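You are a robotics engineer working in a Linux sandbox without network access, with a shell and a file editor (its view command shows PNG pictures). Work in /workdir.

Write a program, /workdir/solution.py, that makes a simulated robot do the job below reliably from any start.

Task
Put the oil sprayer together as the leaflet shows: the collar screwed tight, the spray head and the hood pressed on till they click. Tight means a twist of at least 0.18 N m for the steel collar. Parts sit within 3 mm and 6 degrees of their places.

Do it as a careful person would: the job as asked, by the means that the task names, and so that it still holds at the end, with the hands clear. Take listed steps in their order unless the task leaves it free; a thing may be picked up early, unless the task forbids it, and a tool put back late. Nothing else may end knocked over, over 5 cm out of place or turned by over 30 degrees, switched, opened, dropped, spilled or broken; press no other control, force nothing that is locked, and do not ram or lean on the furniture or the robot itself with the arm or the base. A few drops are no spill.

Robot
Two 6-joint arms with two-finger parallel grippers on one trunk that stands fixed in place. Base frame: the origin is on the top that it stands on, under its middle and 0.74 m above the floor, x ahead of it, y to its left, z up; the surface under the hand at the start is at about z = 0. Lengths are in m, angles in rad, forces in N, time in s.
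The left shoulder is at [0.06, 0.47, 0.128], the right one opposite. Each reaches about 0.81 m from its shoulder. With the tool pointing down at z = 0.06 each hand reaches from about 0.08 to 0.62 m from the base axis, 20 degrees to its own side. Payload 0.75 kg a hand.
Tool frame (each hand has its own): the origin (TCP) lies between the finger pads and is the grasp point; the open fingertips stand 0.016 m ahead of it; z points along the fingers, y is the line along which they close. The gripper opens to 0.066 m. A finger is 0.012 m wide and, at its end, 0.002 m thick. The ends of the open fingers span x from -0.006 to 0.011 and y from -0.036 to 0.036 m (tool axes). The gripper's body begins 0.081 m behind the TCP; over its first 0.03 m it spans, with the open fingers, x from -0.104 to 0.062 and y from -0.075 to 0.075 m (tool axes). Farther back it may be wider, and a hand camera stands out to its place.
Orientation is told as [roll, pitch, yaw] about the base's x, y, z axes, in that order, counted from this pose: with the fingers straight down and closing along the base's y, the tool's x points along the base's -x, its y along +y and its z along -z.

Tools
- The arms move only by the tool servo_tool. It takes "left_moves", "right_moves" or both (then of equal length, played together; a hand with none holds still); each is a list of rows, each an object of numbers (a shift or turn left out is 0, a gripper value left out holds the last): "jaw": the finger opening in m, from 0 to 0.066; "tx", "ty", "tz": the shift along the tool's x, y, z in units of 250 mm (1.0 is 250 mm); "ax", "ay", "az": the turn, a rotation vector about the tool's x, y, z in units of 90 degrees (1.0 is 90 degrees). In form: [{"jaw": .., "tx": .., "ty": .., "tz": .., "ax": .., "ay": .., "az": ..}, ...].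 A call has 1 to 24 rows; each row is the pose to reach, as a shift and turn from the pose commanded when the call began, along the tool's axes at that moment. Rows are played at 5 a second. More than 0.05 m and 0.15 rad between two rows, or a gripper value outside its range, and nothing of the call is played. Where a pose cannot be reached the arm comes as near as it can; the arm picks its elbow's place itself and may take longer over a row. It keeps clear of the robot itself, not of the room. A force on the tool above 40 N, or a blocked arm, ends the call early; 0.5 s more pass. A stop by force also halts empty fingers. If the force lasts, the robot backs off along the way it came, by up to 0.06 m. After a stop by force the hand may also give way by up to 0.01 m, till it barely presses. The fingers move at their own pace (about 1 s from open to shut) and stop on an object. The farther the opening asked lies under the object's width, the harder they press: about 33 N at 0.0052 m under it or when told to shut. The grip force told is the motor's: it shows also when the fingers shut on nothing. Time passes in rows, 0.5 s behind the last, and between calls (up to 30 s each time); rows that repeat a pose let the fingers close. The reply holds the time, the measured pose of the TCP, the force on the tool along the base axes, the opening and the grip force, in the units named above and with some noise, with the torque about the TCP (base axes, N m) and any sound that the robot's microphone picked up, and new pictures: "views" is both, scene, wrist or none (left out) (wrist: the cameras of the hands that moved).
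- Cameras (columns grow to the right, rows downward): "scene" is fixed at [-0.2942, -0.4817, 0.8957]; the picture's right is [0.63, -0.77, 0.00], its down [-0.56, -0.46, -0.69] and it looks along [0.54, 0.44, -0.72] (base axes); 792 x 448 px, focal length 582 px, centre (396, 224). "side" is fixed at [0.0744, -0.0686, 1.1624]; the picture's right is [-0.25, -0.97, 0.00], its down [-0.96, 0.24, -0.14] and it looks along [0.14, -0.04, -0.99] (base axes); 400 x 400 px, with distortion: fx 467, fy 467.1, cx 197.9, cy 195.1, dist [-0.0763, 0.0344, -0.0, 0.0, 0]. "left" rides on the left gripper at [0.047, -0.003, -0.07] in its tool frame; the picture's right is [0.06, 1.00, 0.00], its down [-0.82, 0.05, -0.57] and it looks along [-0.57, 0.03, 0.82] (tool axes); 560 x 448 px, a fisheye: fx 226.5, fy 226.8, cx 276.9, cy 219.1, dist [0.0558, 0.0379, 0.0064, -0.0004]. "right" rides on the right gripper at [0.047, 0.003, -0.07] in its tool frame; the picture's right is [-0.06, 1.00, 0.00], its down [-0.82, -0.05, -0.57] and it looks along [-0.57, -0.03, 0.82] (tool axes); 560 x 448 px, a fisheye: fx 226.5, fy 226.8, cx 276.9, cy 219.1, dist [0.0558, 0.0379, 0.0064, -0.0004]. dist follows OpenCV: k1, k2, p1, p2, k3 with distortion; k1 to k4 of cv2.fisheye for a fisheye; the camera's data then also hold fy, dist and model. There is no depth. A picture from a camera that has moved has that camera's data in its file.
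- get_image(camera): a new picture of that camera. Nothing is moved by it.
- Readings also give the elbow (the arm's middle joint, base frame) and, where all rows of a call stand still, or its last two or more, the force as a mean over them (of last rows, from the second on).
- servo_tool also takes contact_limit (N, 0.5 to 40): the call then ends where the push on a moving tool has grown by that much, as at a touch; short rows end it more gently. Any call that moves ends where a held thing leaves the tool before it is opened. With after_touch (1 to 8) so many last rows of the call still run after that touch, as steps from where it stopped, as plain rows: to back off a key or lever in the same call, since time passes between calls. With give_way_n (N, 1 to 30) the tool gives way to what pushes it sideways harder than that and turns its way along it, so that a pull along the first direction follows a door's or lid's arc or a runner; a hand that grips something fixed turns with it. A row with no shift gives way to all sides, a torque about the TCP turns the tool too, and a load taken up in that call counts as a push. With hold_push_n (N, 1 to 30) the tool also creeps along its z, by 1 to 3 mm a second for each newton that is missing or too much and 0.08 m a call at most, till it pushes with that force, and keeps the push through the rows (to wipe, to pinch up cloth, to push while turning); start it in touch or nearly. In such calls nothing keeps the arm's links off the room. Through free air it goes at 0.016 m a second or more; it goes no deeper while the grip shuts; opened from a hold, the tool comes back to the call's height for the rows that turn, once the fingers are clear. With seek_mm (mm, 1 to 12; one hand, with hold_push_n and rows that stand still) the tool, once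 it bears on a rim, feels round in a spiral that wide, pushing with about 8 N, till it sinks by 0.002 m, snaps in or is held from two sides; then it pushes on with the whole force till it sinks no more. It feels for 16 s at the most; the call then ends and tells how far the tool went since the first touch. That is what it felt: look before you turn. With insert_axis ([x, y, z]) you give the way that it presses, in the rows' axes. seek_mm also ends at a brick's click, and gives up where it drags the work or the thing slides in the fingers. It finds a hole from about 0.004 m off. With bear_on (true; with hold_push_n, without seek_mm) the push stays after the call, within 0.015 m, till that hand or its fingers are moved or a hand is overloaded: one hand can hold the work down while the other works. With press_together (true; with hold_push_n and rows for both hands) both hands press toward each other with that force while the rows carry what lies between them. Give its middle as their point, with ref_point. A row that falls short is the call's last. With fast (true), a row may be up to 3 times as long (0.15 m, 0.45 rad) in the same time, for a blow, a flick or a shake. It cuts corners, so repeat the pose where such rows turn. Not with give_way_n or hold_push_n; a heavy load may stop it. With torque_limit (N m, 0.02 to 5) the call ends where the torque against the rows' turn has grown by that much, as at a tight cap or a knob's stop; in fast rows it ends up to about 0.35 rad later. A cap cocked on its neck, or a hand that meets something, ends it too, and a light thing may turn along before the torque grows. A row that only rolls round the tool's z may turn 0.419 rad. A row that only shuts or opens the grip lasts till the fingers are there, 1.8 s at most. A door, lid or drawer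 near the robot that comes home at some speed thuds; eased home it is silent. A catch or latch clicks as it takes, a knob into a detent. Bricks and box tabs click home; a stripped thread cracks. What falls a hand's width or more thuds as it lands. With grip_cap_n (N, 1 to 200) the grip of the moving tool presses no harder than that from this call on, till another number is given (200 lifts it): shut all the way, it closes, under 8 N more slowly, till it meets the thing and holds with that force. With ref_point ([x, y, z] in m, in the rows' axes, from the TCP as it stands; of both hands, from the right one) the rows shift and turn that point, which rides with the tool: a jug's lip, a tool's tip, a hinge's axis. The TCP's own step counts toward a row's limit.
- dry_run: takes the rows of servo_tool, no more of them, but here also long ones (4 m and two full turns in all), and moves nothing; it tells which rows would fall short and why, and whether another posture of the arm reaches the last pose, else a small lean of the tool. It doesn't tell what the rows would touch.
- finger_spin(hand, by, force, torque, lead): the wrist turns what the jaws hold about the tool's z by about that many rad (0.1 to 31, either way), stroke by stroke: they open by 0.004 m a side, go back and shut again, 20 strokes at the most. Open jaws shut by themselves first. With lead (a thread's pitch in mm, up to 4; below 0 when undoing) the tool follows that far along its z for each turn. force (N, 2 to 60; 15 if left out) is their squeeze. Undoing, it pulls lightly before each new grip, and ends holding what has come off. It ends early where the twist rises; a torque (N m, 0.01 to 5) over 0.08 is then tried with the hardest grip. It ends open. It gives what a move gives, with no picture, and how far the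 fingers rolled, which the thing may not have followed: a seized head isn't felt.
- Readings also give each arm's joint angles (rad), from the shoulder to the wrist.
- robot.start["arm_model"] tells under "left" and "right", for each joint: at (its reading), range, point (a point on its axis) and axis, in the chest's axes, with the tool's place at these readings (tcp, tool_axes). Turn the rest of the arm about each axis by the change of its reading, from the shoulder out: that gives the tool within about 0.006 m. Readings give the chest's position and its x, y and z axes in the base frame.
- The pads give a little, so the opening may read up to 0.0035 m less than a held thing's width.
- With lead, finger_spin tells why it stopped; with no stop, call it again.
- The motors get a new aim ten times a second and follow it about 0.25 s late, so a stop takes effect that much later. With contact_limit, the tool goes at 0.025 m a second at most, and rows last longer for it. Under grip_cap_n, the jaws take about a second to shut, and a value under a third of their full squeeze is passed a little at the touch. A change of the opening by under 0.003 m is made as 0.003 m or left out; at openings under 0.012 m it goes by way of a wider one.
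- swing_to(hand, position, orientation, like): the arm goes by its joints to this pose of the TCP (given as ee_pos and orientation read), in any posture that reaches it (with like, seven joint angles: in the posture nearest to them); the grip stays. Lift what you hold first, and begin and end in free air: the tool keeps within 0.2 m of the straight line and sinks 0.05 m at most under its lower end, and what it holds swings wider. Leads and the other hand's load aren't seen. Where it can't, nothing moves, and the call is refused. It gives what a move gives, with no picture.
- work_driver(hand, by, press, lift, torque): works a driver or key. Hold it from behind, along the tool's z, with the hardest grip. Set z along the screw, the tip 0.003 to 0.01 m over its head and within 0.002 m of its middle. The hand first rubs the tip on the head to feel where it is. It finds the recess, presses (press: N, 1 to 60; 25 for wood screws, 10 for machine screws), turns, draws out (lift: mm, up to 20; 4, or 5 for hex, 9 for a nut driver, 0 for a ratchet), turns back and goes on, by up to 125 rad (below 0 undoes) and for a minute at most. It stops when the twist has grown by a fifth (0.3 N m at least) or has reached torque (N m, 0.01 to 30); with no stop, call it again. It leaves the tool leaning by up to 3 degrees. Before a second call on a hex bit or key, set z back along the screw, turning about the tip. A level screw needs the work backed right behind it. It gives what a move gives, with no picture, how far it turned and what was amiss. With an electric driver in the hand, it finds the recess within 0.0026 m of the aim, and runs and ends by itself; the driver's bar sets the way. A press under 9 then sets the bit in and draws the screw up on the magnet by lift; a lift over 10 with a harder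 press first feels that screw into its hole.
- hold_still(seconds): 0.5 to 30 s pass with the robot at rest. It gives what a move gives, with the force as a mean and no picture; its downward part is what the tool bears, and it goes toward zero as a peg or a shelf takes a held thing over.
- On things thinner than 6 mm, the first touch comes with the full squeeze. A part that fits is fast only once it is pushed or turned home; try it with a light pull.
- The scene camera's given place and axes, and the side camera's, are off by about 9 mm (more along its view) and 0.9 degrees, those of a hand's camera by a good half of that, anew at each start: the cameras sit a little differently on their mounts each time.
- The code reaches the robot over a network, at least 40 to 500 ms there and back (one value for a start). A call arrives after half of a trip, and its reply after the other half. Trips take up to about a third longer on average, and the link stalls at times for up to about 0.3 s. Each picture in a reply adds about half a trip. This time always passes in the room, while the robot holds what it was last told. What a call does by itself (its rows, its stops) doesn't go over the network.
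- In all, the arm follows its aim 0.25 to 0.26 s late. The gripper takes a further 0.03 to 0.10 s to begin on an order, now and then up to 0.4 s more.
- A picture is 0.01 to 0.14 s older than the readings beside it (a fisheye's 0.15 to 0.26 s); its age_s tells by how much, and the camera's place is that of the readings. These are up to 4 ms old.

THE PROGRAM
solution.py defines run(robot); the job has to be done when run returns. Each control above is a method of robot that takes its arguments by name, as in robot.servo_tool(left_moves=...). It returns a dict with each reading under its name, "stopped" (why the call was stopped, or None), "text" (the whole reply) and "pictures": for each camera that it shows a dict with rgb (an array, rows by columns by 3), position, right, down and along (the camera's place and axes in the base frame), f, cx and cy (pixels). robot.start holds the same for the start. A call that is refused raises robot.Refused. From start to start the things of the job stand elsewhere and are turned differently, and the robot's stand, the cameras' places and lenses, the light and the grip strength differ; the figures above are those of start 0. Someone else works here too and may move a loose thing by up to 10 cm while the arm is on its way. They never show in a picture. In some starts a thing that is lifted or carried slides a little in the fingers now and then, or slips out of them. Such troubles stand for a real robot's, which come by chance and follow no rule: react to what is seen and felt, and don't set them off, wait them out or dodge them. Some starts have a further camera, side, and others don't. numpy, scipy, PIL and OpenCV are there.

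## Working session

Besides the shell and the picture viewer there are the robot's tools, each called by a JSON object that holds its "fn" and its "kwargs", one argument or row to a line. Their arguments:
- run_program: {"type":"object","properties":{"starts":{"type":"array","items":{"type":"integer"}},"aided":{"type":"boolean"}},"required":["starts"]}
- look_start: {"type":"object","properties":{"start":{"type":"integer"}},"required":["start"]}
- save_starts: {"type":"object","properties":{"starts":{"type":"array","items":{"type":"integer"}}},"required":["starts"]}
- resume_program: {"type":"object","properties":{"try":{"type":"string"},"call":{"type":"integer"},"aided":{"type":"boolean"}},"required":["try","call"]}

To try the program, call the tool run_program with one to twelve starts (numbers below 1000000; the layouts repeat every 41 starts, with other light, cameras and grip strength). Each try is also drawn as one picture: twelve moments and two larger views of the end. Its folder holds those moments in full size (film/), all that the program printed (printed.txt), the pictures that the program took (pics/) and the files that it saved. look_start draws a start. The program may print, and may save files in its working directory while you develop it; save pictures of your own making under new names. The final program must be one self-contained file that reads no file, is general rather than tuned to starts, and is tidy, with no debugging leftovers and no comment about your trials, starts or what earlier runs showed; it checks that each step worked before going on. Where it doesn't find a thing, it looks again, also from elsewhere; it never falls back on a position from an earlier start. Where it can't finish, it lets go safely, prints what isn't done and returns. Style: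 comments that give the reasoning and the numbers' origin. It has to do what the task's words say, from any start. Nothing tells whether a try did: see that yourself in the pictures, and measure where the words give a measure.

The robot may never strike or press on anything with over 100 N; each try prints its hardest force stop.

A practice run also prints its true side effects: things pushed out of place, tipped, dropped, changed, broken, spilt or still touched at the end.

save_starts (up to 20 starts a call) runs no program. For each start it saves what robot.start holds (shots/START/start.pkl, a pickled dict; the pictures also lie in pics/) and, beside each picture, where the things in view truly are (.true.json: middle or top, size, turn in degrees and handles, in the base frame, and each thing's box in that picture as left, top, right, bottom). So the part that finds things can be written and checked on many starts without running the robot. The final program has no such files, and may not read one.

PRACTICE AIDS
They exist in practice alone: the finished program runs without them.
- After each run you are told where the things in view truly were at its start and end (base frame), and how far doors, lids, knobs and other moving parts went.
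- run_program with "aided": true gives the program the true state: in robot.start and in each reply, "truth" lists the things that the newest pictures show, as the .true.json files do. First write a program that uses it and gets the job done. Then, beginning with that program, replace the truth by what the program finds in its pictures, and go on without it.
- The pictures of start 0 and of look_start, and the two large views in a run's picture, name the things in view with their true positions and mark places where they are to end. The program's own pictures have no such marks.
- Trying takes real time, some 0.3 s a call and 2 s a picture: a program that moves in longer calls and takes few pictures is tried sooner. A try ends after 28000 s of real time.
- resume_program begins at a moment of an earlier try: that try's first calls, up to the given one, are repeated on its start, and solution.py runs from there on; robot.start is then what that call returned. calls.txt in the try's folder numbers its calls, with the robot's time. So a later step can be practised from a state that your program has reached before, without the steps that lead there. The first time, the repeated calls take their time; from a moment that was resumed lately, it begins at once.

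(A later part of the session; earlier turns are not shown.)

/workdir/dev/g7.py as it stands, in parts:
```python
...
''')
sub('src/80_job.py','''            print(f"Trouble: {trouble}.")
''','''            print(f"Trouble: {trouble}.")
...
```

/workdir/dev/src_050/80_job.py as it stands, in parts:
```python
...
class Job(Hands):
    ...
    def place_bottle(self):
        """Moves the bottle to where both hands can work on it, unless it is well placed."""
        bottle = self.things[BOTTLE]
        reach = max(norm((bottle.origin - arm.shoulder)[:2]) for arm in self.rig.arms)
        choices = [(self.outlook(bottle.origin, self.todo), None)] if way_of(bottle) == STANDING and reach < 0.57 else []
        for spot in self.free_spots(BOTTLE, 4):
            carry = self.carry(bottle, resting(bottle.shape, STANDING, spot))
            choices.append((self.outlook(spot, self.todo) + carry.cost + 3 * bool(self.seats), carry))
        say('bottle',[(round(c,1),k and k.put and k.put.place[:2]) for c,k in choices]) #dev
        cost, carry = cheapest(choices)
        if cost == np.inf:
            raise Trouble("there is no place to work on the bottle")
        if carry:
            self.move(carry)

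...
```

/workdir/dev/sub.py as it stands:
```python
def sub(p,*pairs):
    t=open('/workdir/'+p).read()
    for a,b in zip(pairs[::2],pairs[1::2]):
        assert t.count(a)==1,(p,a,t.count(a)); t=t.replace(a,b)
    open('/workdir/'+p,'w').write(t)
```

{"fn": "run_program", "kwargs": {
  "starts": [218,219,220,221,222,223,224]
}}

```text
start 218: the program ran to its end; ended at 960 s after 382 calls; force stops 0; side effects: none; picture: runs/050_start218/film.png
truly, at the start (base frame, m): glass sprayer bottle middle [0.165, 0.043, 0.068], turned -90.0 degrees; steel filter tube middle [0.28, 0.163, 0.059], turned -55.0 degrees; white spray pump middle [0.301, 0.27, 0.023], turned -22.0 degrees; steel collar middle [0.268, -0.181, 0.027], turned 119.0 degrees; green spray head middle [0.125, 0.124, 0.022], turned 72.0 degrees; pale green hood middle [0.274, -0.049, 0.032], turned 43.0 degrees; drying block middle [0.204, 0.209, 0.032], turned -90.0 degrees
truly, at the end (base frame, m): glass sprayer bottle middle [0.207, 0.018, 0.068], turned 161.0 degrees; steel filter tube middle [0.207, 0.018, 0.079], turned -100.0 degrees; white spray pump middle [0.207, 0.018, 0.098], turned 23.0 degrees; steel collar middle [0.207, 0.018, 0.125], turned 18.0 degrees; pale green hood middle [0.207, 0.018, 0.152], turned 13.0 degrees; drying block middle [0.204, 0.209, 0.032], turned -90.0 degrees
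Trouble: the left arm was stopped in row 5 (left hand): the held thing left the tool.
Trouble: the left arm was stopped in row 4 (left hand): the held thing left the tool.
The oil sprayer is put together.

start 219: the program ran to its end; ended at 817 s after 328 calls; force stops 0; side effects: none; picture: runs/050_start219/film.png
truly, at the start (base frame, m): glass sprayer bottle middle [0.164, -0.063, 0.068], turned 140.0 degrees; steel filter tube middle [0.258, 0.062, 0.059], turned -168.0 degrees; white spray pump middle [0.294, -0.051, 0.023], turned -37.0 degrees; steel collar middle [0.32, 0.019, 0.027], turned 110.0 degrees; green spray head middle [0.135, -0.334, 0.01], turned 57.0 degrees; pale green hood middle [0.312, -0.207, 0.032], turned 33.0 degrees; drying block middle [0.202, 0.146, 0.032], turned -89.0 degrees
truly, at the end (base frame, m): glass sprayer bottle middle [0.172, 0.003, 0.068], turned 164.0 degrees; steel filter tube middle [0.171, 0.003, 0.079], turned 164.0 degrees; white spray pump middle [0.172, 0.004, 0.098], turned -153.0 degrees; steel collar middle [0.172, 0.003, 0.125], turned -85.0 degrees; green spray head middle [0.172, 0.004, 0.157], turned 50.0 degrees; pale green hood middle [0.172, 0.003, 0.152], turned -102.0 degrees; drying block middle [0.202, 0.146, 0.032], turned -89.0 degrees; oil sprayer leaflet middle [0.469, 0.094, 0.133], turned -89.0 degrees
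The oil sprayer is put together.

start 220: the program ran to its end; ended at 962 s after 370 calls; force stops 0; side effects: none; picture: runs/050_start220/film.png
truly, at the start (base frame, m): glass sprayer bottle middle [0.27, -0.039, 0.068], turned 105.0 degrees; steel filter tube middle [0.417, 0.132, 0.059], turned 121.0 degrees; white spray pump middle [0.375, 0.226, 0.023], turned 24.0 degrees; steel collar middle [0.398, -0.019, 0.027], turned 49.0 degrees; green spray head middle [0.13, -0.107, 0.01], turned -2.0 degrees; pale green hood middle [0.295, -0.131, 0.032], turned -167.0 degrees; drying block middle [0.308, 0.165, 0.032], turned -90.0 degrees; small maple board middle [0.308, 0.0, 0.006], turned -90.0 degrees; oil sprayer leaflet middle [0.565, 0.027, 0.133], turned -91.0 degrees
truly, at the end (base frame, m): glass sprayer bottle middle [0.255, -0.003, 0.068], turned 90.0 degrees; steel filter tube middle [0.255, -0.002, 0.079], turned 92.0 degrees; white spray pump middle [0.255, -0.002, 0.098], turned -72.0 degrees; steel collar middle [0.255, -0.003, 0.125], turned -94.0 degrees; green spray head middle [0.255, -0.002, 0.157], turned -138.0 degrees; pale green hood middle [0.255, -0.003, 0.152], turned -152.0 degrees; drying block middle [0.308, 0.165, 0.032], turned -90.0 degrees
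Trouble: the collar is not seen at its place.
The oil sprayer is put together.

start 221: the program ran to its end; ended at 638 s after 260 calls; force stops 0; side effects: none; picture: runs/050_start221/film.png
truly, at the start (base frame, m): glass sprayer bottle middle [0.264, -0.022, 0.068], turned -51.0 degrees; steel filter tube middle [0.386, 0.112, 0.059], turned 100.0 degrees; white spray pump middle [0.34, 0.14, 0.023], turned 162.0 degrees; steel collar middle [0.38, -0.005, 0.027], turned -27.0 degrees; green spray head middle [0.165, -0.145, 0.022], turned 139.0 degrees; pale green hood middle [0.416, -0.115, 0.032], turned 16.0 degrees; drying block middle [0.285, 0.158, 0.032], turned -87.0 degrees; small maple board middle [0.293, -0.006, 0.006], turned -87.0 degrees; oil sprayer leaflet middle [0.57, -0.023, 0.133], turned -92.0 degrees
truly, at the end (base frame, m): glass sprayer bottle middle [0.264, -0.019, 0.068], turned -50.0 degrees; steel filter tube middle [0.264, -0.018, 0.079], turned 62.0 degrees; white spray pump middle [0.264, -0.018, 0.098], turned 22.0 degrees; steel collar middle [0.264, -0.019, 0.125], turned -8.0 degrees; green spray head middle [0.264, -0.019, 0.157], turned 3.0 degrees; pale green hood middle [0.264, -0.019, 0.152], turned 59.0 degrees; drying block middle [0.285, 0.159, 0.032], turned -87.0 degrees
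The oil sprayer is put together.

start 222: the program ran to its end; ended at 975 s after 348 calls; force stops 0; side effects: none; picture: runs/050_start222/film.png
truly, at the start (base frame, m): glass sprayer bottle middle [0.22, -0.149, 0.068], turned 113.0 degrees; steel filter tube middle [0.366, -0.056, 0.059], turned -175.0 degrees; white spray pump middle [0.307, -0.13, 0.023], turned 2.0 degrees; steel collar middle [0.334, 0.02, 0.027], turned 37.0 degrees; green spray head middle [0.129, -0.172, 0.022], turned 101.0 degrees; pale green hood middle [0.319, -0.281, 0.032], turned 161.0 degrees; oil sprayer leaflet middle [0.526, -0.101, 0.133], turned -89.0 degrees; small maple board middle [0.258, -0.1, 0.006], turned -90.0 degrees
truly, at the end (base frame, m): glass sprayer bottle middle [0.19, 0.0, 0.068], turned 128.0 degrees; steel filter tube middle [0.189, 0.001, 0.079], turned -108.0 degrees; white spray pump middle [0.189, 0.001, 0.098], turned 153.0 degrees; steel collar middle [0.19, 0.0, 0.125], turned 149.0 degrees; green spray head middle [0.189, 0.001, 0.157], turned 123.0 degrees; pale green hood middle [0.19, 0.0, 0.152], turned 132.0 degrees; small maple board middle [0.258, -0.1, 0.006], turned -90.0 degrees; drying block middle [0.258, 0.065, 0.032], turned -90.0 degrees; herb rub tin middle [-0.012, 0.665, 0.012], turned -79.0 degrees
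Trouble: the collar is not seen at its place.
The oil sprayer is put together.

start 223: the program ran to its end; ended at 792 s after 332 calls; force stops 0; side effects: none; picture: runs/050_start223/film.png
truly, at the start (base frame, m): glass sprayer bottle middle [0.268, -0.1, 0.068], turned -90.0 degrees; steel filter tube middle [0.365, -0.006, 0.059], turned -45.0 degrees; white spray pump middle [0.384, -0.148, 0.024], turned 106.0 degrees; steel collar middle [0.373, -0.219, 0.027], turned -54.0 degrees; green spray head middle [0.217, -0.041, 0.022], turned 70.0 degrees; pale green hood middle [0.358, -0.287, 0.032], turned -101.0 degrees; drying block middle [0.308, 0.065, 0.032], turned -90.0 degrees; small maple board middle [0.308, -0.1, 0.006], turned -90.0 degrees; oil sprayer leaflet middle [0.571, -0.088, 0.133], turned -90.0 degrees
truly, at the end (base frame, m): glass sprayer bottle middle [0.213, 0.021, 0.068], turned -76.0 degrees; steel filter tube middle [0.213, 0.021, 0.079], turned -25.0 degrees; white spray pump middle [0.213, 0.021, 0.098], turned -141.0 degrees; steel collar middle [0.213, 0.021, 0.125], turned -170.0 degrees; green spray head middle [0.213, 0.021, 0.157], turned 132.0 degrees; pale green hood middle [0.213, 0.021, 0.152], turned -57.0 degrees; small maple board middle [0.308, -0.1, 0.006], turned -90.0 degrees; drying block middle [0.308, 0.065, 0.032], turned -90.0 degrees
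The oil sprayer is put together.

start 224: the program ran to its end; ended at 725 s after 326 calls; force stops 0; side effects: none; picture: runs/050_start224/film.png
truly, at the start (base frame, m): glass sprayer bottle middle [0.27, -0.06, 0.068], turned -91.0 degrees; steel filter tube middle [0.368, 0.062, 0.059], turned 121.0 degrees; white spray pump middle [0.384, 0.161, 0.024], turned -161.0 degrees; steel collar middle [0.386, -0.18, 0.027], turned 72.0 degrees; green spray head middle [0.171, 0.01, 0.022], turned -141.0 degrees; pale green hood middle [0.354, -0.023, 0.032], turned -97.0 degrees; drying block middle [0.308, 0.165, 0.032], turned -90.0 degrees; small maple board middle [0.308, 0.0, 0.006], turned -90.0 degrees; oil sprayer leaflet middle [0.572, -0.021, 0.133], turned -88.0 degrees
truly, at the end (base frame, m): glass sprayer bottle middle [0.273, -0.033, 0.068], turned -107.0 degrees; steel filter tube middle [0.274, -0.032, 0.079], turned 96.0 degrees; white spray pump middle [0.274, -0.033, 0.098], turned 18.0 degrees; steel collar middle [0.273, -0.033, 0.125], turned 76.0 degrees; green spray head middle [0.274, -0.033, 0.157], turned 163.0 degrees; pale green hood middle [0.273, -0.033, 0.152], turned -84.0 degrees; drying block middle [0.308, 0.165, 0.032], turned -90.0 degrees
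The oil sprayer is put together.
```

```bash
cd /workdir; grep -E "CLOSE|TROUBLE|trace" runs/050_*/out.txt
```

```text
runs/050_start218/out.txt:[58] TROUBLE the left arm was stopped in row 5 (left hand): the held thing left the tool
runs/050_start218/out.txt:[111] TROUBLE the left arm was stopped in row 4 (left hand): the held thing left the tool
runs/050_start218/out.txt:[274] trace bottle q 0.20 [-0.4  0.4  0. ] tilt 0.0
runs/050_start219/out.txt:[169] trace bottle q 0.20 [-0.5 -3.4  0. ] tilt 0.0
runs/050_start219/out.txt:[175] CLOSE travel right {'room': '9mm@52/70'}
runs/050_start220/out.txt:[150] TROUBLE the collar is not seen at its place
runs/050_start220/out.txt:[225] trace bottle q 0.22 [-0.4  0.9 -0. ] tilt 0.0
runs/050_start221/out.txt:[151] trace bottle q 0.17 [-1.6  2.6  0. ] tilt 0.0
runs/050_start222/out.txt:[164] TROUBLE the collar is not seen at its place
runs/050_start222/out.txt:[239] trace bottle q 0.20 [ 0.6 -0.9  0. ] tilt 0.0
runs/050_start223/out.txt:[199] trace bottle q 0.19 [ 0.3 -0.9  0. ] tilt 0.0
runs/050_start224/out.txt:[186] trace bottle q 0.18 [-0.4  1.1  0. ] tilt 0.0
```

```bash
cd /workdir; grep -B7 -A8 TROUBLE runs/050_start218/out.txt | cut -c1-220; tail -42 runs/050_start218/out.txt | cut -c1-150
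```

```text
[48] search collar merit 0.172 ('standing', array([ 0.2639, -0.1818,  0.0278]), 0.23, dict_values([]))
[48] bottle [(np.float64(13.7), None), (np.float64(13.7), array([0.2022, 0.0188])), (np.float64(14.5), array([ 0.1918, -0.0218])), (np.float64(15.0), array([0.1636, 0.0079])), (np.float64(15.6), array([0.2413, 0.0178]))]
[48] move bottle cost 0.8 left 0.1035 [ 0.  0. -1.] to [0.2022 0.0188 0.1255]
[51] down bottle q 0.24 [0.3 0.3 0.4] tilt 0.0
[53] down bottle q 0.22 [ 0.1  0.  -0.3] tilt 0.0
[56] gripped left p [162.1  42.  125.4] gap 33.5
[58]    #58 servo_tool stopped=stopped in row 5 (left hand): the held thing left the tool; the commanded pose is now the measured one  {}
[58] TROUBLE the left arm was stopped in row 5 (left hand): the held thing left the tool
[102] search hood merit 0.567 ('standing', array([ 0.2691, -0.0494,  0.0322]), 0.51, dict_values([]))
[102] search spray head merit 0.435 ('standing', array([0.1197, 0.1238, 0.0218]), 0.33, dict_values([]))
[102] search filter tube merit 0.547 ('standing', array([0.2757, 0.1631, 0.0602]), 0.45, dict_values([]))
[102] search bottle merit 0.083 ('standing', array([0.1733, 0.0321, 0.0679]), 0.17, dict_values([0.0]))
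[102] search pump merit 0.241 ('lying', array([0.2969, 0.2709, 0.0245]), 0.36, dict_values([]))
[102] search collar merit 0.173 ('standing', array([ 0.2638, -0.182 ,  0.0279]), 0.23, dict_values([]))
[102] mouth filter tube [0.08 0.04 0.01 0.16 0.11 0.09]
[102] bottle [(np.float64(15.4), None), (np.float64(14.3), array([0.2021, 0.0164])), (np.float64(14.3), array([ 0.1913, -0.0222])), (np.float64(14.5), array([0.163, 0.013])), (np.float64(15.7), array([0.2413, 0.0178]))]
[102] move bottle cost 0.8 left 0.1035 [ 0.1736  0.     -0.9848] to [0.2021 0.0164 0.1249]
[105] down bottle q 0.21 [-0.   0.4  0.9] tilt 0.0
[107] down bottle q 0.20 [ 0.  -0.   0.2] tilt 0.0
[110] gripped left p [177.1  32.7 126.5] gap 33.5
[111]    #111 servo_tool stopped=stopped in row 4 (left hand): the held thing left the tool; the commanded pose is now the measured one  {}
[111] TROUBLE the left arm was stopped in row 4 (left hand): the held thing left the tool
[154] search hood merit 0.572 ('standing', array([ 0.2689, -0.0495,  0.032 ]), 0.53, dict_values([]))
[154] search spray head merit 0.403 ('standing', array([0.1197, 0.1237, 0.0219]), 0.32, dict_values([]))
[154] search filter tube merit 0.497 ('standing', array([0.2756, 0.163 , 0.0601]), 0.42, dict_values([]))
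[154] search bottle merit 0.076 ('standing', array([0.1727, 0.0343, 0.0681]), 0.18, dict_values([0.0]))
[154] search pump merit 0.209 ('lying', array([0.2969, 0.2708, 0.0245]), 0.36, dict_values([]))
[154] search collar merit 0.160 ('standing', array([ 0.2637, -0.1823,  0.0267]), 0.21, dict_values([]))
[154] mouth filter tube [ 0.07  0.04 -0.    0.1   0.07  0.2   0.06  0.07]
[154] bottle [(np.float64(15.5), None), (np.float64(14.4), array([0.2013, 0.0178])), (np.float64(14.4), array([ 0.1913, -0.0222])), (np.float64(14.6), array([0.163, 0.013])), (np.float64(15.8), array([0.2413, 0.0178]))]
[330] lookouts 1.4 2.4 cost 6.1 6.1
[333] sight bottle q 0.15 [-0.7 -2.3  1.5] tilt 0.3
[337] sight bottle q 0.16 [-1.1 -1.3  1.6] tilt 0.3
[337] fingers [ 0.8  0.6 -5.4]
[337] watch2 spray head q 0.16 [ 0.1  0.  -0. ] tilt 0.1
[339] poised [ -0.1  -0.2 147.8]
[340] sight bottle q 0.13 [-0.3 -0.4  1.3] tilt 0.1
[340] fingers [-1.   0.2  3.3]
[340] watch1 spray head q 0.30 [ 0.4 -0.1  0. ] tilt 0.0
[340] off 0.7
[341] lower 0.149 [ -0.6   1.2 150.4] [-0.6  0.1 -1.3]
[342] poised [  0.4   0.3 147.7]
[343] lower 0.143 [ -0.1  -0.2 144. ] [-2.   5.4 -4.8]
[344]    #344 servo_tool stopped=None  {'heard': 'snap'}
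[344] press 12 True [  0.3  -0.6 137.4] [ 3.4 -9.5  3. ]
[347] sight bottle q 0.13 [ 0.3 -0.3  1.2] tilt 0.0
[348] sight bottle q 0.14 [ 0.1 -0.9  1.4] tilt 0.0
[348] mount hood cost 1.5 right 0.02 [ 0.1736  0.     -0.9848]
[354] down hood q 0.34 [-0.1 -0.3  1.5] tilt 0.0
[356] down hood q 0.34 [ 0.  -0.  -0.2] tilt 0.0
[358] gripped right p [273.3 -50.8  42.8] gap 36.8
[360] lookouts 4.4 5.4 cost 6.3 5.5
[363] sight bottle q 0.20 [-0.6 -3.   1.5] tilt 0.3
[366] sight bottle q 0.18 [-0.3 -1.9  2. ] tilt 0.2
[366] fingers [ 0.7  1.3 -1.5]
[366] watch2 hood q 0.21 [-1.4  1.5 -0.2] tilt 1.7
[367] lower 0.160 [ -1.4  -0.1 156.8] [-3.1 -6.8 -5.7]
[369] poised [  0.4   0.2 158. ]
[370] sight bottle q 0.14 [ 0.5 -2.5  1.7] tilt 0.0
[370] fingers [0.1 0.1 0.4]
[370] watch1 hood q 0.25 [0. 0. 0.] tilt 0.1
[370] off 0.7
[370] poised [  0.6   0.4 158.6]
[371] lower 0.147 [  0.6  -0.7 148.1] [ 6.4 16.3  5.9]
[372] lower 0.133 [ -0.1  -0.3 132.4] [ 4.9 11.4  4.4]
[372] poised [ -0.1  -0.3 132.4]
[373] lower 0.124 [ -0.6   0.9 126. ] [ 3.7 11.2  3.9]
[374]    #374 servo_tool stopped=None  {'heard': 'snap'}
[374] press 12 True [  0.1   0.1 119.8] [ 1.1  2.9 -0.2]
[377] sight bottle q 0.08 [-1.  -1.   1.8] tilt 0.3
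[378] sight bottle q 0.25 [ 0.8 -2.2  2.2] tilt 0.2
[382] real time 1274 MB 368
```

View /workdir/runs/050_start218/film.png

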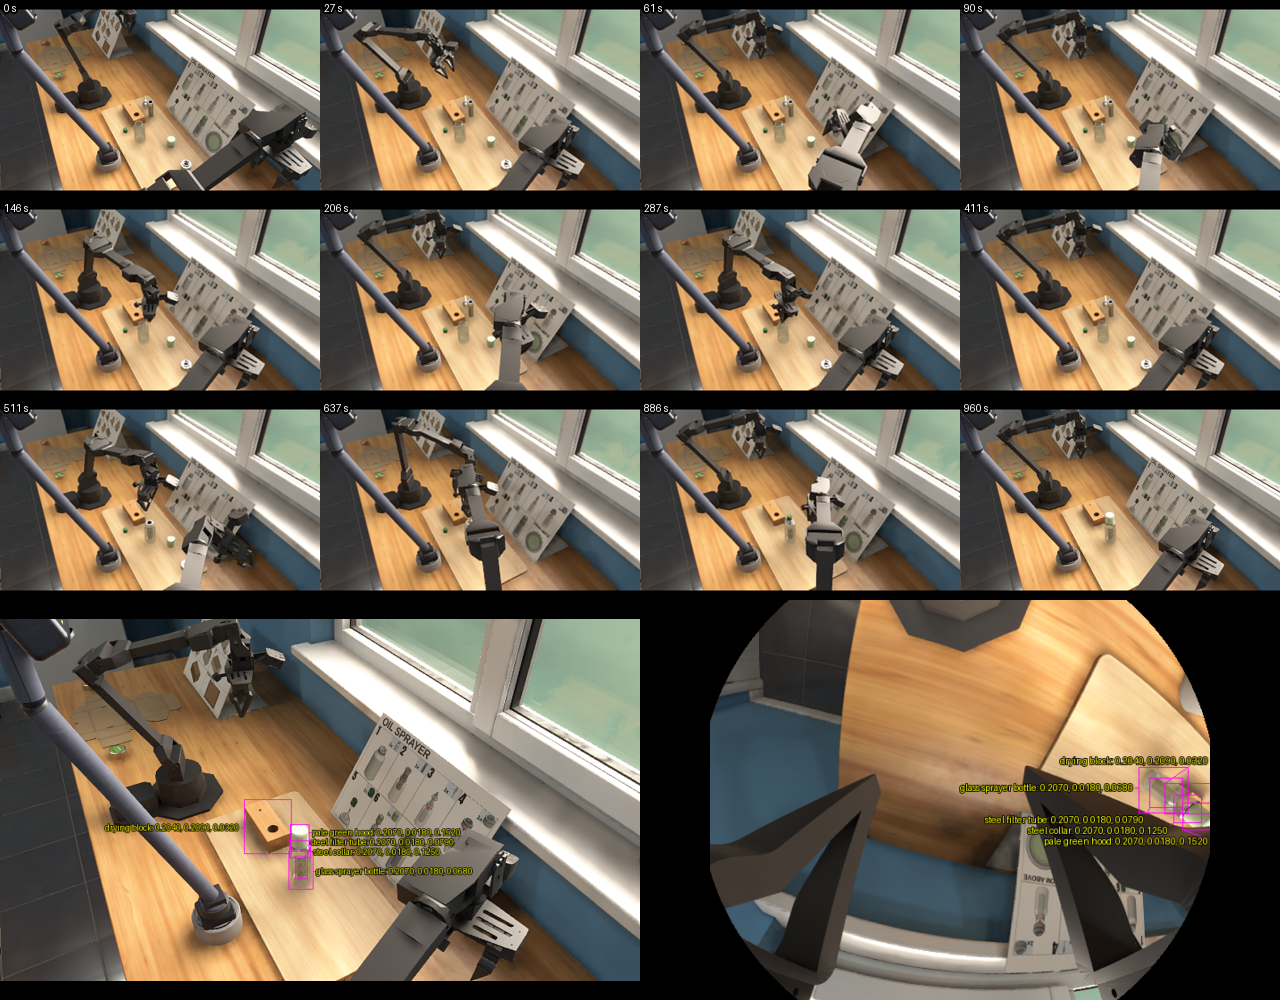

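```bash
cd /workdir/dev; python3 - <<'EOF'
from sub import sub
sub('src/80_job.py',
'''        """Moves the bottle to where both hands can work on it, unless it is well placed."""
''','''        """Moves the bottle to where both hands can work on it. Lifting glass has to be worth
        it, the more so with parts in it."""
''',
'''carry.cost + 3 * bool(self.seats), carry))''','''carry.cost + (3 if self.seats else 1), carry))''')
EOF
cd ..; python3 build.py; cat src/00_head.py src/20_view.py src/40_search.py; grep -nE "say\(|note\(|dump\(|#dev|st\(arm" solution.py; awk 'length>130' solution.py | wc -l; python3 -m pyflakes solution.py 2>&1 | head
```

```text
"""Puts the oil sprayer together: filter tube, pump, collar, spray head, hood.

The joints read some degrees off, while the parts have a millimetre or two of play. So both
hands first look over the table, and the arms are calibrated from those pictures. The parts
are then found by fitting their known shapes to the pictures' edges. One hand brings each
part over the bottle while the other watches it from two sides; that one also holds the
bottle while the collar is screwed on. After any trouble the hands are emptied, the table
is surveyed anew, and the job goes on from the state in which it is found.
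"""
from collections import namedtuple
from contextlib import suppress
from functools import cache, cached_property
from itertools import product

import cv2
import numpy as np
from scipy.spatial.distance import cdist
from scipy.spatial.transform import Rotation

UP = np.array([0.0, 0.0, 1.0])


class Trouble(Exception):
    """A step did not work out."""


class FellShort(Trouble):
    """An arm could not take a pose from the posture that it was in."""


class OtherEnd(Trouble):
    """From close up, a cap shows its opening at the end that was taken for its top."""


# ---------------------------------------------------------------- small maths

def unit(v):
    return v / (np.linalg.norm(v, axis=-1, keepdims=True) + 1e-12)


def norm(v):
    return np.linalg.norm(v, axis=-1)


def turn(vector):
    """Rotation matrix of a rotation vector."""
    return cv2.Rodrigues(np.asarray(vector, float))[0]


def turn_of(matrix):
    return Rotation.from_matrix(matrix).as_rotvec()


def rx(a):
    c, s = np.cos(a), np.sin(a)
    return np.array([[1, 0, 0], [0, c, -s], [0, s, c]])


def ry(a):
    c, s = np.cos(a), np.sin(a)
    return np.array([[c, 0, s], [0, 1, 0], [-s, 0, c]])


def rz(a):
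    c, s = np.cos(a), np.sin(a)
    return np.array([[c, -s, 0], [s, c, 0], [0, 0, 1]])


def cross(a, b):
    return np.stack([a[..., 1] * b[..., 2] - a[..., 2] * b[..., 1],
                     a[..., 2] * b[..., 0] - a[..., 0] * b[..., 2],
                     a[..., 0] * b[..., 1] - a[..., 1] * b[..., 0]], -1)


def dot(a, b):
    return (a * b).sum(-1)


def attitude(yaw=0.0, lean=0.0):
    """Tool axes. Without lean the fingers point down, and at yaw 0 the camera looks ahead.
    The lean is about the jaws' line; above 0 it raises the camera's side."""
    return rz(yaw) @ np.diag([-1.0, 1.0, -1.0]) @ ry(lean)


# ---------------------------------------------------------------- the hand cameras

# A finger's cross sections, measured with the other hand's camera: z, from x, to x, and
# from and to y outward of the pad (tool axes, m).
FINGER = [(0.016, -0.001, 0.0086, (0.0, 0.0012)), (0.0, -0.007, 0.0117, (0.0015, 0.0083)),
          (-0.035, -0.0202, 0.0185, (0.0049, 0.0239)), (-0.042, -0.023, 0.028, (0.005, 0.026)),
          (-0.056, -0.022, 0.025, (0.005, 0.027)), (-0.075, -0.02, 0.02, (0.004, 0.027))]
FINGER_CORNERS = np.array([[(x, y, z) for x in xs for y in ys] for z, *xs, ys in FINGER])
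LENS_CIRCLE = 265      # pixels; the picture is black from 282 on
SLOPE_UNIT = np.float32(0.00005)


class View:
    """A hand camera's picture, with the arm's readings at that moment."""

    def __init__(self, arm, picture):
        self.arm, self.rgb, self.gap, self.q = arm, picture["rgb"], arm.gap, arm.q
        self.focal = np.array([picture["f"], picture.get("fy", picture["f"])])
        self.middle = np.array([picture["cx"], picture["cy"]])
        self.dist = picture["dist"]
        self.torque = arm.weight_torque(self.q)
        place, axes = arm.as_read
        given = np.array([picture["right"], picture["down"], picture["along"]]).T
        self.given_mount = axes.T @ (picture["position"] - place), axes.T @ given
        if arm.mount is not None:
            self.locate()

    def locate(self, errors=None):
        """Sets the true pose of tool and camera from the arm's calibration."""
        arm = self.arm
        e = arm.errors if errors is None else errors
        self.tcp, self.tool = arm.pose(self.q, arm.slip(self.torque, e))
        self.centre = self.tcp + self.tool @ (arm.mount[0] + e[6:9])
        self.axes = self.tool @ turn(e[9:12]) @ arm.mount[1]

    def bend(self, angle):
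        """The fisheye's radius in focal lengths for a ray this far off its axis."""
        k, a2 = self.dist, angle * angle
        return angle * (1 + a2 * (k[0] + a2 * (k[1] + a2 * (k[2] + a2 * k[3]))))

    def project(self, points):
        local = (points - self.centre) @ self.axes
        out = np.hypot(local[..., 0], local[..., 1]) + 1e-12
        scale = self.bend(np.minimum(np.arctan2(out, local[..., 2]), 1.6)) / out
        return self.middle + self.focal * local[..., :2] * scale[..., None]

    @cached_property
    def slopes(self):
        """The slopes of the colours' logarithms, per pixel along rows and columns. They are
        kept as whole numbers of SLOPE_UNIT, which takes half the memory."""
        image = np.log(cv2.GaussianBlur(self.rgb.astype(np.float32), (0, 0), 0.6) + 30) / SLOPE_UNIT
        return np.int16(cv2.Scharr(image, -1, 1, 0) / 32), np.int16(cv2.Scharr(image, -1, 0, 1) / 32)

    @cached_property
    def free(self):
        """Mask of the pixels that are inside the lens's circle and not hidden by a finger."""
        rows, columns = np.indices(self.rgb.shape[:2])
        mask = (np.hypot(columns - self.middle[0], rows - self.middle[1]) < LENS_CIRCLE).astype(np.uint8)
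        for side in (1, -1):
            corners = (FINGER_CORNERS + [0, self.gap / 2, 0]) * [1, side, 1]
            for near, far in zip(corners, corners[1:]):
                pixels = self.project(self.tcp + np.linspace(near, far, 4).reshape(-1, 3) @ self.tool.T)
                cv2.fillConvexPoly(mask, cv2.convexHull(np.int32(pixels)), 0)
        return cv2.erode(mask, np.ones((7, 7), np.uint8), borderValue=0).astype(np.float32)

    def rays(self, pixels):
        """Unit rays in the camera's own axes."""
        flat = (pixels - self.middle) / self.focal
        angles = np.linspace(0, 1.6, 400)
        angle = np.interp(norm(flat), self.bend(angles), angles)[..., None]
        return np.concatenate([unit(flat) * np.sin(angle), np.cos(angle)], -1)


# The spread to expect of Arm.errors: joints 2 to 3 degrees, the camera's mount 4 mm and
# half a degree (the maker's figures), and a give of a few mrad per N m.
ERROR_SPREAD = np.array([0.04] * 6 + [0.004] * 3 + [0.007] * 3 + [0.001, 0.002, 0.004])


def matches(views):
    """SIFT matches between all pairs of views: view numbers, rays and a weight."""
    sift = cv2.SIFT_create(1500, contrastThreshold=0.01, enable_precise_upscale=True)
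    found = []
    for view in views:
        grey = cv2.cvtColor(view.rgb, cv2.COLOR_RGB2GRAY)
        points, codes = sift.detectAndCompute(grey, (cv2.blur(grey, (9, 9)) > 60).astype(np.uint8))
        pixels = np.array([p.pt for p in points])
        found.append((pixels, view.rays(pixels), np.sqrt(codes / codes.sum(1, keepdims=True)),
                      np.array([p.size for p in points])))
    pairs = []
    for i, (pixels, rays, codes, sizes) in enumerate(found):
        for j, (pixels_j, rays_j, codes_j, sizes_j) in enumerate(found[:i]):
            if norm(views[i].tcp - views[j].tcp) + norm(views[i].centre - views[j].centre) < 0.04:
                continue
            alike = codes @ codes_j.T
            each, best = np.arange(len(codes)), alike.argmax(1)
            top, mutual = alike[each, best], alike.argmax(0)[best] == each
            alike[each, best] = 0
            # Lowe's ratio test; what stays put in the picture is a finger.
            good = mutual & (1 - top < 0.5 * (1 - alike.max(1))) & (norm(pixels - pixels_j[best]) > 12)
            weight = 1 / np.sqrt(1 + (sizes ** 2 + sizes_j[best] ** 2) / 64)
            pairs.append((np.full(good.sum(), i), np.full(good.sum(), j), rays[good], rays_j[best[good]], weight[good]))
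    return [np.concatenate(column) for column in zip(*pairs)]


def calibrate(arms, views):
    """Finds both arms' errors: those with which matched rays meet. Returns the matched points."""
    for arm in arms:
        shifts, turns = zip(*[view.given_mount for view in views if view.arm is arm])
        arm.mount = np.mean(shifts, 0), Rotation.from_matrix(turns).mean().as_matrix()
    for view in views:
        view.locate()
    first, second, rays_1, rays_2, weight = matches(views)

    def lines(x):
        for view in views:
            view.locate(x.reshape(2, -1)[arms.index(view.arm)] * ERROR_SPREAD)
        centres, axes = np.array([v.centre for v in views]), np.array([v.axes for v in views])
        return (centres[first], np.einsum("nij,nj->ni", axes[first], rays_1),
                centres[second], np.einsum("nij,nj->ni", axes[second], rays_2))

    def misses(x):
        """By how many pixels each pair of rays fails to meet."""
        c1, r1, c2, r2 = lines(x)
        n1, n2 = cross(c1 - c2, r1), cross(c1 - c2, r2)
        return views[0].focal[0] * weight * dot(n1, r2) / np.sqrt(dot(n1, n1) + dot(n2, n2) + 1e-6)

    x = np.zeros(2 * len(ERROR_SPREAD))
    for scale in (24, 16, 8, 4, 2, 1, 1):      # pixels: 6 degrees are 24
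        miss = misses(x)
        slope = np.array([(misses(x + 1e-3 * e) - miss) / 1e-3 for e in np.eye(len(x))])
        step = np.zeros(len(x))
        for _ in range(8):
            trust = 1 / (1 + ((miss + step @ slope) / scale) ** 2) ** 2 / scale ** 2
            step = -np.linalg.solve((slope * trust) @ slope.T + np.eye(len(x)), (slope * trust) @ miss + x)
        x = x + step
    for arm, errors in zip(arms, x.reshape(2, -1)):
        arm.errors = errors * ERROR_SPREAD
    good = np.abs(misses(x)) < 1.5
    c1, r1, c2, r2 = (part[good] for part in lines(x))
    across = cross(r1, r2)
    depth = dot(cross(c2 - c1, r2), across) / dot(across, across)
    return (c1 + depth[:, None] * r1)[(depth > 0.05) & (norm(across) > 0.15)]


# ---------------------------------------------------------------- searching the table

CELL = 0.003
GRID = np.stack(np.meshgrid(np.arange(-0.06, 0.6, CELL), np.arange(-0.48, 0.48, CELL), indexing="ij"), -1)


def on_grid(height):
    return np.c_[GRID.reshape(-1, 2), np.full(GRID.size // 2, height)]


class Chart:
    """The edges in several views, laid over each other on level planes. Only what truly
    lies at a plane's height falls on the same cells in all of them."""

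    PIXELS, SPAN = 480, 3.0       # each view is redrawn as if looking straight down, 56 degrees to a side
    STEP, LEVELS = 0.004, 47      # the planes, up to the top of the finished sprayer

    def __init__(self, views):
        self.views = views
        self.planes = np.zeros((self.LEVELS, 4, *GRID.shape[:2]), np.float32)
        weights = np.full_like(self.planes[:, :1], 0.3)
        how = dict(dsize=GRID.shape[1::-1], flags=cv2.INTER_LINEAR | cv2.WARP_INVERSE_MAP)
        for view in views:
            field, weight = self.field(view)
            for level in range(self.LEVELS):
                scale = self.PIXELS / self.SPAN / max(view.centre[2] - level * self.STEP, 0.03)
                row, column = (GRID[0, 0] - view.centre[:2]) * scale + self.PIXELS / 2 - 0.5
                warp = np.array([[CELL * scale, 0, column], [0, CELL * scale, row]])
                self.planes[level] += cv2.warpAffine(field, warp, **how).transpose(2, 0, 1)
                weights[level] += cv2.warpAffine(weight, warp, **how)
        self.planes /= weights

    def field(self, view):
        """Per pixel: the edge's direction as a doubled angle, the way to the less red side (wood is
        redder than any part), and a weight."""
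        ticks = ((np.arange(self.PIXELS // 4) + 0.5) * 4 / self.PIXELS - 0.5) * self.SPAN
        rays = np.stack(np.broadcast_arrays(ticks[:, None], ticks[None], -1.0), -1)
        pixels = cv2.resize(view.project(view.centre + rays), (self.PIXELS, self.PIXELS))
        image = np.log(cv2.GaussianBlur(sample(view.rgb, pixels).astype(np.float32), (0, 0), 0.7) + 30)
        dx, dy = cv2.Scharr(image, -1, 0, 1) / 32, cv2.Scharr(image, -1, 1, 0) / 32
        xx, yy, xy = dot(dx, dx), dot(dy, dy), dot(dx, dy)
        cool = np.dstack([dx @ [-1, 0.6, 0.4], dy @ [-1, 0.6, 0.4]])
        weight = cv2.erode(sample(view.free, pixels), np.ones((3, 3))) * cv2.resize(norm(rays) ** -3, pixels.shape[:2])
        field = np.dstack([np.dstack([xx - yy, 2 * xy]) / (xx + yy + 0.03 ** 2)[..., None],
                           cool / (norm(cool) + 0.015)[..., None]])
        return cv2.blur(np.float32(field * weight[..., None]), (3, 3)), np.float32(weight)

    def match(self, thing):
        """How well the outline of a thing at x = y = 0, seen from above, suits each cell."""
        eye = np.array([0.0, 0.001, 0.3])
        size = max(getattr(thing.shape, "half", [0.0]))
        points, along, inside = thing.shape.outline(thing.local(eye), 0.005 + size / 15)
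        points, along = thing.origin + points @ thing.axes.T, along @ thing.axes.T
        level = np.abs(along[:, 2]) < 0.6
        score = np.zeros(GRID.shape[:2], np.float32)
        for point, (x, y), side in zip(points[level], unit(along[level, :2]), inside[level]):
            kernel = np.float32([y * y - x * x, -2 * x * y, -side * y, side * x])
            i, j = np.round(point[:2] / CELL).astype(int)
            plane = self.planes[np.clip(round(point[2] / self.STEP), 0, self.LEVELS - 1)]
            score += np.roll(np.tensordot(kernel, plane, 1), (-i, -j), (0, 1))
        return score / level.sum()

    def peaks(self, things, allowed=True, count=1):
        """The best places for any of these things, each a centimetre clear of the better ones."""
        scores = np.array([self.match(thing) for thing in things])
        best, found = np.where(allowed, scores.max(0), -1), []
        for _ in range(count):
            cell = np.unravel_index(best.argmax(), best.shape)
            if best[cell] > 0:
                thing = things[scores[:, cell[0], cell[1]].argmax()]
                found.append(Placed(thing.shape, thing.origin + np.r_[GRID[cell], 0], thing.axes, best[cell]))
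                best[found[-1].distance(on_grid(thing.middle[2])).reshape(best.shape) < 0.01] = -1
        return found


def nearest_views(views, point, count=8):
    merit = [sample(view.free, view.project(point)[None, None])[0, 0] / norm(view.centre - point) for view in views]
    return [views[k] for k in np.argsort(merit)[::-1][:count] if merit[k] > 0]

0
python3.13: No module named pyflakes
```

```bash
cd /workdir; cp solution.py dev/final_051.py; cp -r src dev/src_051
```

```text
(no output)
```

{"fn": "run_program", "kwargs": {
  "starts": [225,226,227,228,229,230,231]
}}

```text
start 225: the program ran to its end; ended at 763 s after 282 calls; force stops 0; side effects: none; picture: runs/051_start225/film.png
truly, at the start (base frame, m): glass sprayer bottle middle [0.261, -0.009, 0.068], turned 105.0 degrees; steel filter tube middle [0.308, 0.175, 0.064], turned -90.0 degrees; white spray pump middle [0.344, 0.295, 0.024], turned -4.0 degrees; steel collar middle [0.407, 0.074, 0.027], turned -107.0 degrees; green spray head middle [0.18, -0.093, 0.022], turned 22.0 degrees; pale green hood middle [0.339, 0.071, 0.032], turned -97.0 degrees; drying block middle [0.308, 0.215, 0.032], turned -90.0 degrees; small maple board middle [0.308, 0.05, 0.006], turned -90.0 degrees; oil sprayer leaflet middle [0.577, 0.05, 0.133], turned -88.0 degrees
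truly, at the end (base frame, m): glass sprayer bottle middle [0.261, -0.011, 0.068], turned 105.0 degrees; steel filter tube middle [0.261, -0.012, 0.079], turned -135.0 degrees; white spray pump middle [0.261, -0.011, 0.098], turned -163.0 degrees; steel collar middle [0.261, -0.011, 0.125], turned 169.0 degrees; green spray head middle [0.261, -0.011, 0.157], turned 82.0 degrees; pale green hood middle [0.261, -0.011, 0.152], turned -87.0 degrees; drying block middle [0.307, 0.215, 0.032], turned -90.0 degrees; small maple board middle [0.308, 0.05, 0.006], turned -90.0 degrees
The oil sprayer is put together.

start 226: the program ran to its end; ended at 699 s after 296 calls; force stops 0; side effects: none; picture: runs/051_start226/film.png
truly, at the start (base frame, m): glass sprayer bottle middle [0.318, -0.05, 0.068], turned -90.0 degrees; steel filter tube middle [0.452, 0.094, 0.059], turned 77.0 degrees; white spray pump middle [0.416, -0.033, 0.023], turned 57.0 degrees; steel collar middle [0.333, -0.267, 0.027], turned 42.0 degrees; green spray head middle [0.274, -0.212, 0.022], turned -176.0 degrees; pale green hood middle [0.43, -0.261, 0.032], turned -125.0 degrees; drying block middle [0.358, 0.115, 0.032], turned -90.0 degrees; small maple board middle [0.358, -0.05, 0.006], turned -90.0 degrees; oil sprayer leaflet middle [0.621, -0.055, 0.133], turned -93.0 degrees
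truly, at the end (base frame, m): glass sprayer bottle middle [0.263, -0.042, 0.068], turned -91.0 degrees; steel filter tube middle [0.263, -0.042, 0.079], turned 59.0 degrees; white spray pump middle [0.262, -0.042, 0.098], turned 121.0 degrees; steel collar middle [0.263, -0.042, 0.125], turned 107.0 degrees; green spray head middle [0.262, -0.042, 0.157], turned -160.0 degrees; pale green hood middle [0.263, -0.042, 0.152], turned -109.0 degrees; drying block middle [0.358, 0.115, 0.032], turned -90.0 degrees
The oil sprayer is put together.

start 227: the program ran to its end; ended at 747 s after 302 calls; force stops 0; side effects: none; picture: runs/051_start227/film.png
truly, at the start (base frame, m): glass sprayer bottle middle [0.219, -0.165, 0.068], turned -88.0 degrees; steel filter tube middle [0.298, 0.149, 0.059], turned 71.0 degrees; white spray pump middle [0.285, 0.022, 0.023], turned -21.0 degrees; steel collar middle [0.301, -0.084, 0.027], turned 136.0 degrees; green spray head middle [0.136, 0.085, 0.022], turned 176.0 degrees; pale green hood middle [0.349, -0.004, 0.032], turned -86.0 degrees; oil sprayer leaflet middle [0.521, 0.015, 0.133], turned -93.0 degrees; drying block middle [0.249, 0.165, 0.032], turned -89.0 degrees; small maple board middle [0.252, 0.0, 0.006], turned -89.0 degrees
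truly, at the end (base frame, m): glass sprayer bottle middle [0.201, 0.015, 0.068], turned -90.0 degrees; steel filter tube middle [0.201, 0.015, 0.079], turned 89.0 degrees; white spray pump middle [0.201, 0.015, 0.098], turned -180.0 degrees; steel collar middle [0.201, 0.015, 0.125], turned 96.0 degrees; green spray head middle [0.201, 0.015, 0.157], turned -30.0 degrees; pale green hood middle [0.201, 0.015, 0.152], turned -117.0 degrees; drying block middle [0.249, 0.164, 0.032], turned -89.0 degrees
The oil sprayer is put together.

start 228: the program ran to its end; ended at 788 s after 324 calls; force stops 0; side effects: none; picture: runs/051_start228/film.png
truly, at the start (base frame, m): glass sprayer bottle middle [0.268, -0.154, 0.068], turned 55.0 degrees; steel filter tube middle [0.408, 0.116, 0.059], turned 97.0 degrees; white spray pump middle [0.394, 0.188, 0.023], turned -14.0 degrees; steel collar middle [0.397, -0.166, 0.027], turned 171.0 degrees; green spray head middle [0.132, -0.181, 0.01], turned -140.0 degrees; pale green hood middle [0.317, -0.237, 0.032], turned -132.0 degrees; drying block middle [0.308, 0.115, 0.032], turned -90.0 degrees; small maple board middle [0.308, -0.05, 0.006], turned -90.0 degrees; oil sprayer leaflet middle [0.579, -0.052, 0.133], turned -89.0 degrees
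truly, at the end (base frame, m): glass sprayer bottle middle [0.201, 0.021, 0.068], turned 37.0 degrees; steel filter tube middle [0.202, 0.02, 0.079], turned 98.0 degrees; white spray pump middle [0.202, 0.02, 0.098], turned -1.0 degrees; steel collar middle [0.201, 0.021, 0.125], turned 84.0 degrees; green spray head middle [0.202, 0.02, 0.157], turned 149.0 degrees; pale green hood middle [0.201, 0.021, 0.152], turned -131.0 degrees; drying block middle [0.308, 0.115, 0.032], turned -90.0 degrees; herb rub tin middle [0.038, 0.715, 0.012], turned -79.0 degrees; small maple board middle [0.308, -0.05, 0.006], turned -90.0 degrees
The oil sprayer is put together.

start 229: the program ran to its end; ended at 734 s after 290 calls; force stops 0; side effects: none; picture: runs/051_start229/film.png
truly, at the start (base frame, m): glass sprayer bottle middle [0.27, -0.139, 0.068], turned -10.0 degrees; steel filter tube middle [0.338, -0.09, 0.059], turned 47.0 degrees; white spray pump middle [0.359, 0.187, 0.023], turned 38.0 degrees; steel collar middle [0.341, -0.2, 0.027], turned 2.0 degrees; green spray head middle [0.182, -0.129, 0.022], turned -157.0 degrees; pale green hood middle [0.345, -0.28, 0.032], turned 25.0 degrees; drying block middle [0.308, 0.115, 0.032], turned -90.0 degrees; small maple board middle [0.308, -0.05, 0.006], turned -90.0 degrees; oil sprayer leaflet middle [0.565, -0.056, 0.133], turned -89.0 degrees
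truly, at the end (base frame, m): glass sprayer bottle middle [0.206, -0.013, 0.068], turned -12.0 degrees; steel filter tube middle [0.206, -0.014, 0.079], turned 47.0 degrees; white spray pump middle [0.206, -0.013, 0.098], turned -74.0 degrees; steel collar middle [0.206, -0.013, 0.125], turned -71.0 degrees; green spray head middle [0.206, -0.013, 0.157], turned -56.0 degrees; pale green hood middle [0.206, -0.013, 0.152], turned 11.0 degrees; drying block middle [0.308, 0.115, 0.032], turned -90.0 degrees; small maple board middle [0.308, -0.05, 0.006], turned -90.0 degrees
The oil sprayer is put together.

start 230: the program ran to its end; ended at 1071 s after 374 calls; force stops 0; side effects: none; picture: runs/051_start230/film.png
truly, at the start (base frame, m): glass sprayer bottle middle [0.215, -0.097, 0.068], turned 100.0 degrees; steel filter tube middle [0.335, 0.203, 0.059], turned -30.0 degrees; white spray pump middle [0.326, 0.156, 0.023], turned -33.0 degrees; steel collar middle [0.35, 0.072, 0.027], turned -146.0 degrees; green spray head middle [0.131, -0.089, 0.022], turned 63.0 degrees; pale green hood middle [0.326, -0.201, 0.032], turned -147.0 degrees; drying block middle [0.258, 0.165, 0.032], turned -90.0 degrees; small maple board middle [0.258, 0.0, 0.006], turned -90.0 degrees; oil sprayer leaflet middle [0.524, -0.036, 0.133], turned -92.0 degrees
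truly, at the end (base frame, m): glass sprayer bottle middle [0.235, -0.036, 0.068], turned 115.0 degrees; steel filter tube middle [0.235, -0.035, 0.079], turned -65.0 degrees; white spray pump middle [0.235, -0.036, 0.098], turned 166.0 degrees; steel collar middle [0.235, -0.036, 0.125], turned -21.0 degrees; green spray head middle [0.235, -0.036, 0.157], turned -73.0 degrees; pale green hood middle [0.235, -0.036, 0.152], turned -150.0 degrees; drying block middle [0.258, 0.165, 0.032], turned -90.0 degrees
Trouble: the right arm was stopped in row 7 (right hand): the held thing left the tool.
Trouble: the spray head is not seen at its place.
The oil sprayer is put together.

start 231: the program ran to its end; ended at 748 s after 299 calls; force stops 0; side effects: none; picture: runs/051_start231/film.png
truly, at the start (base frame, m): glass sprayer bottle middle [0.316, -0.149, 0.068], turned -148.0 degrees; steel filter tube middle [0.443, 0.021, 0.059], turned 158.0 degrees; white spray pump middle [0.35, -0.072, 0.023], turned -57.0 degrees; steel collar middle [0.449, -0.152, 0.027], turned -172.0 degrees; green spray head middle [0.293, 0.027, 0.022], turned -164.0 degrees; pale green hood middle [0.414, -0.057, 0.032], turned -162.0 degrees; small maple board middle [0.351, -0.07, 0.006], turned -90.0 degrees; oil sprayer leaflet middle [0.62, -0.019, 0.133], turned -92.0 degrees; drying block middle [0.35, 0.095, 0.032], turned -90.0 degrees
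truly, at the end (base frame, m): glass sprayer bottle middle [0.256, -0.046, 0.068], turned -147.0 degrees; steel filter tube middle [0.256, -0.047, 0.079], turned 118.0 degrees; white spray pump middle [0.256, -0.047, 0.098], turned 156.0 degrees; steel collar middle [0.256, -0.046, 0.125], turned 102.0 degrees; green spray head middle [0.256, -0.047, 0.157], turned -118.0 degrees; pale green hood middle [0.256, -0.046, 0.152], turned 137.0 degrees; drying block middle [0.35, 0.095, 0.032], turned -90.0 degrees; small maple board middle [0.351, -0.07, 0.006], turned -90.0 degrees
The oil sprayer is put together.
```

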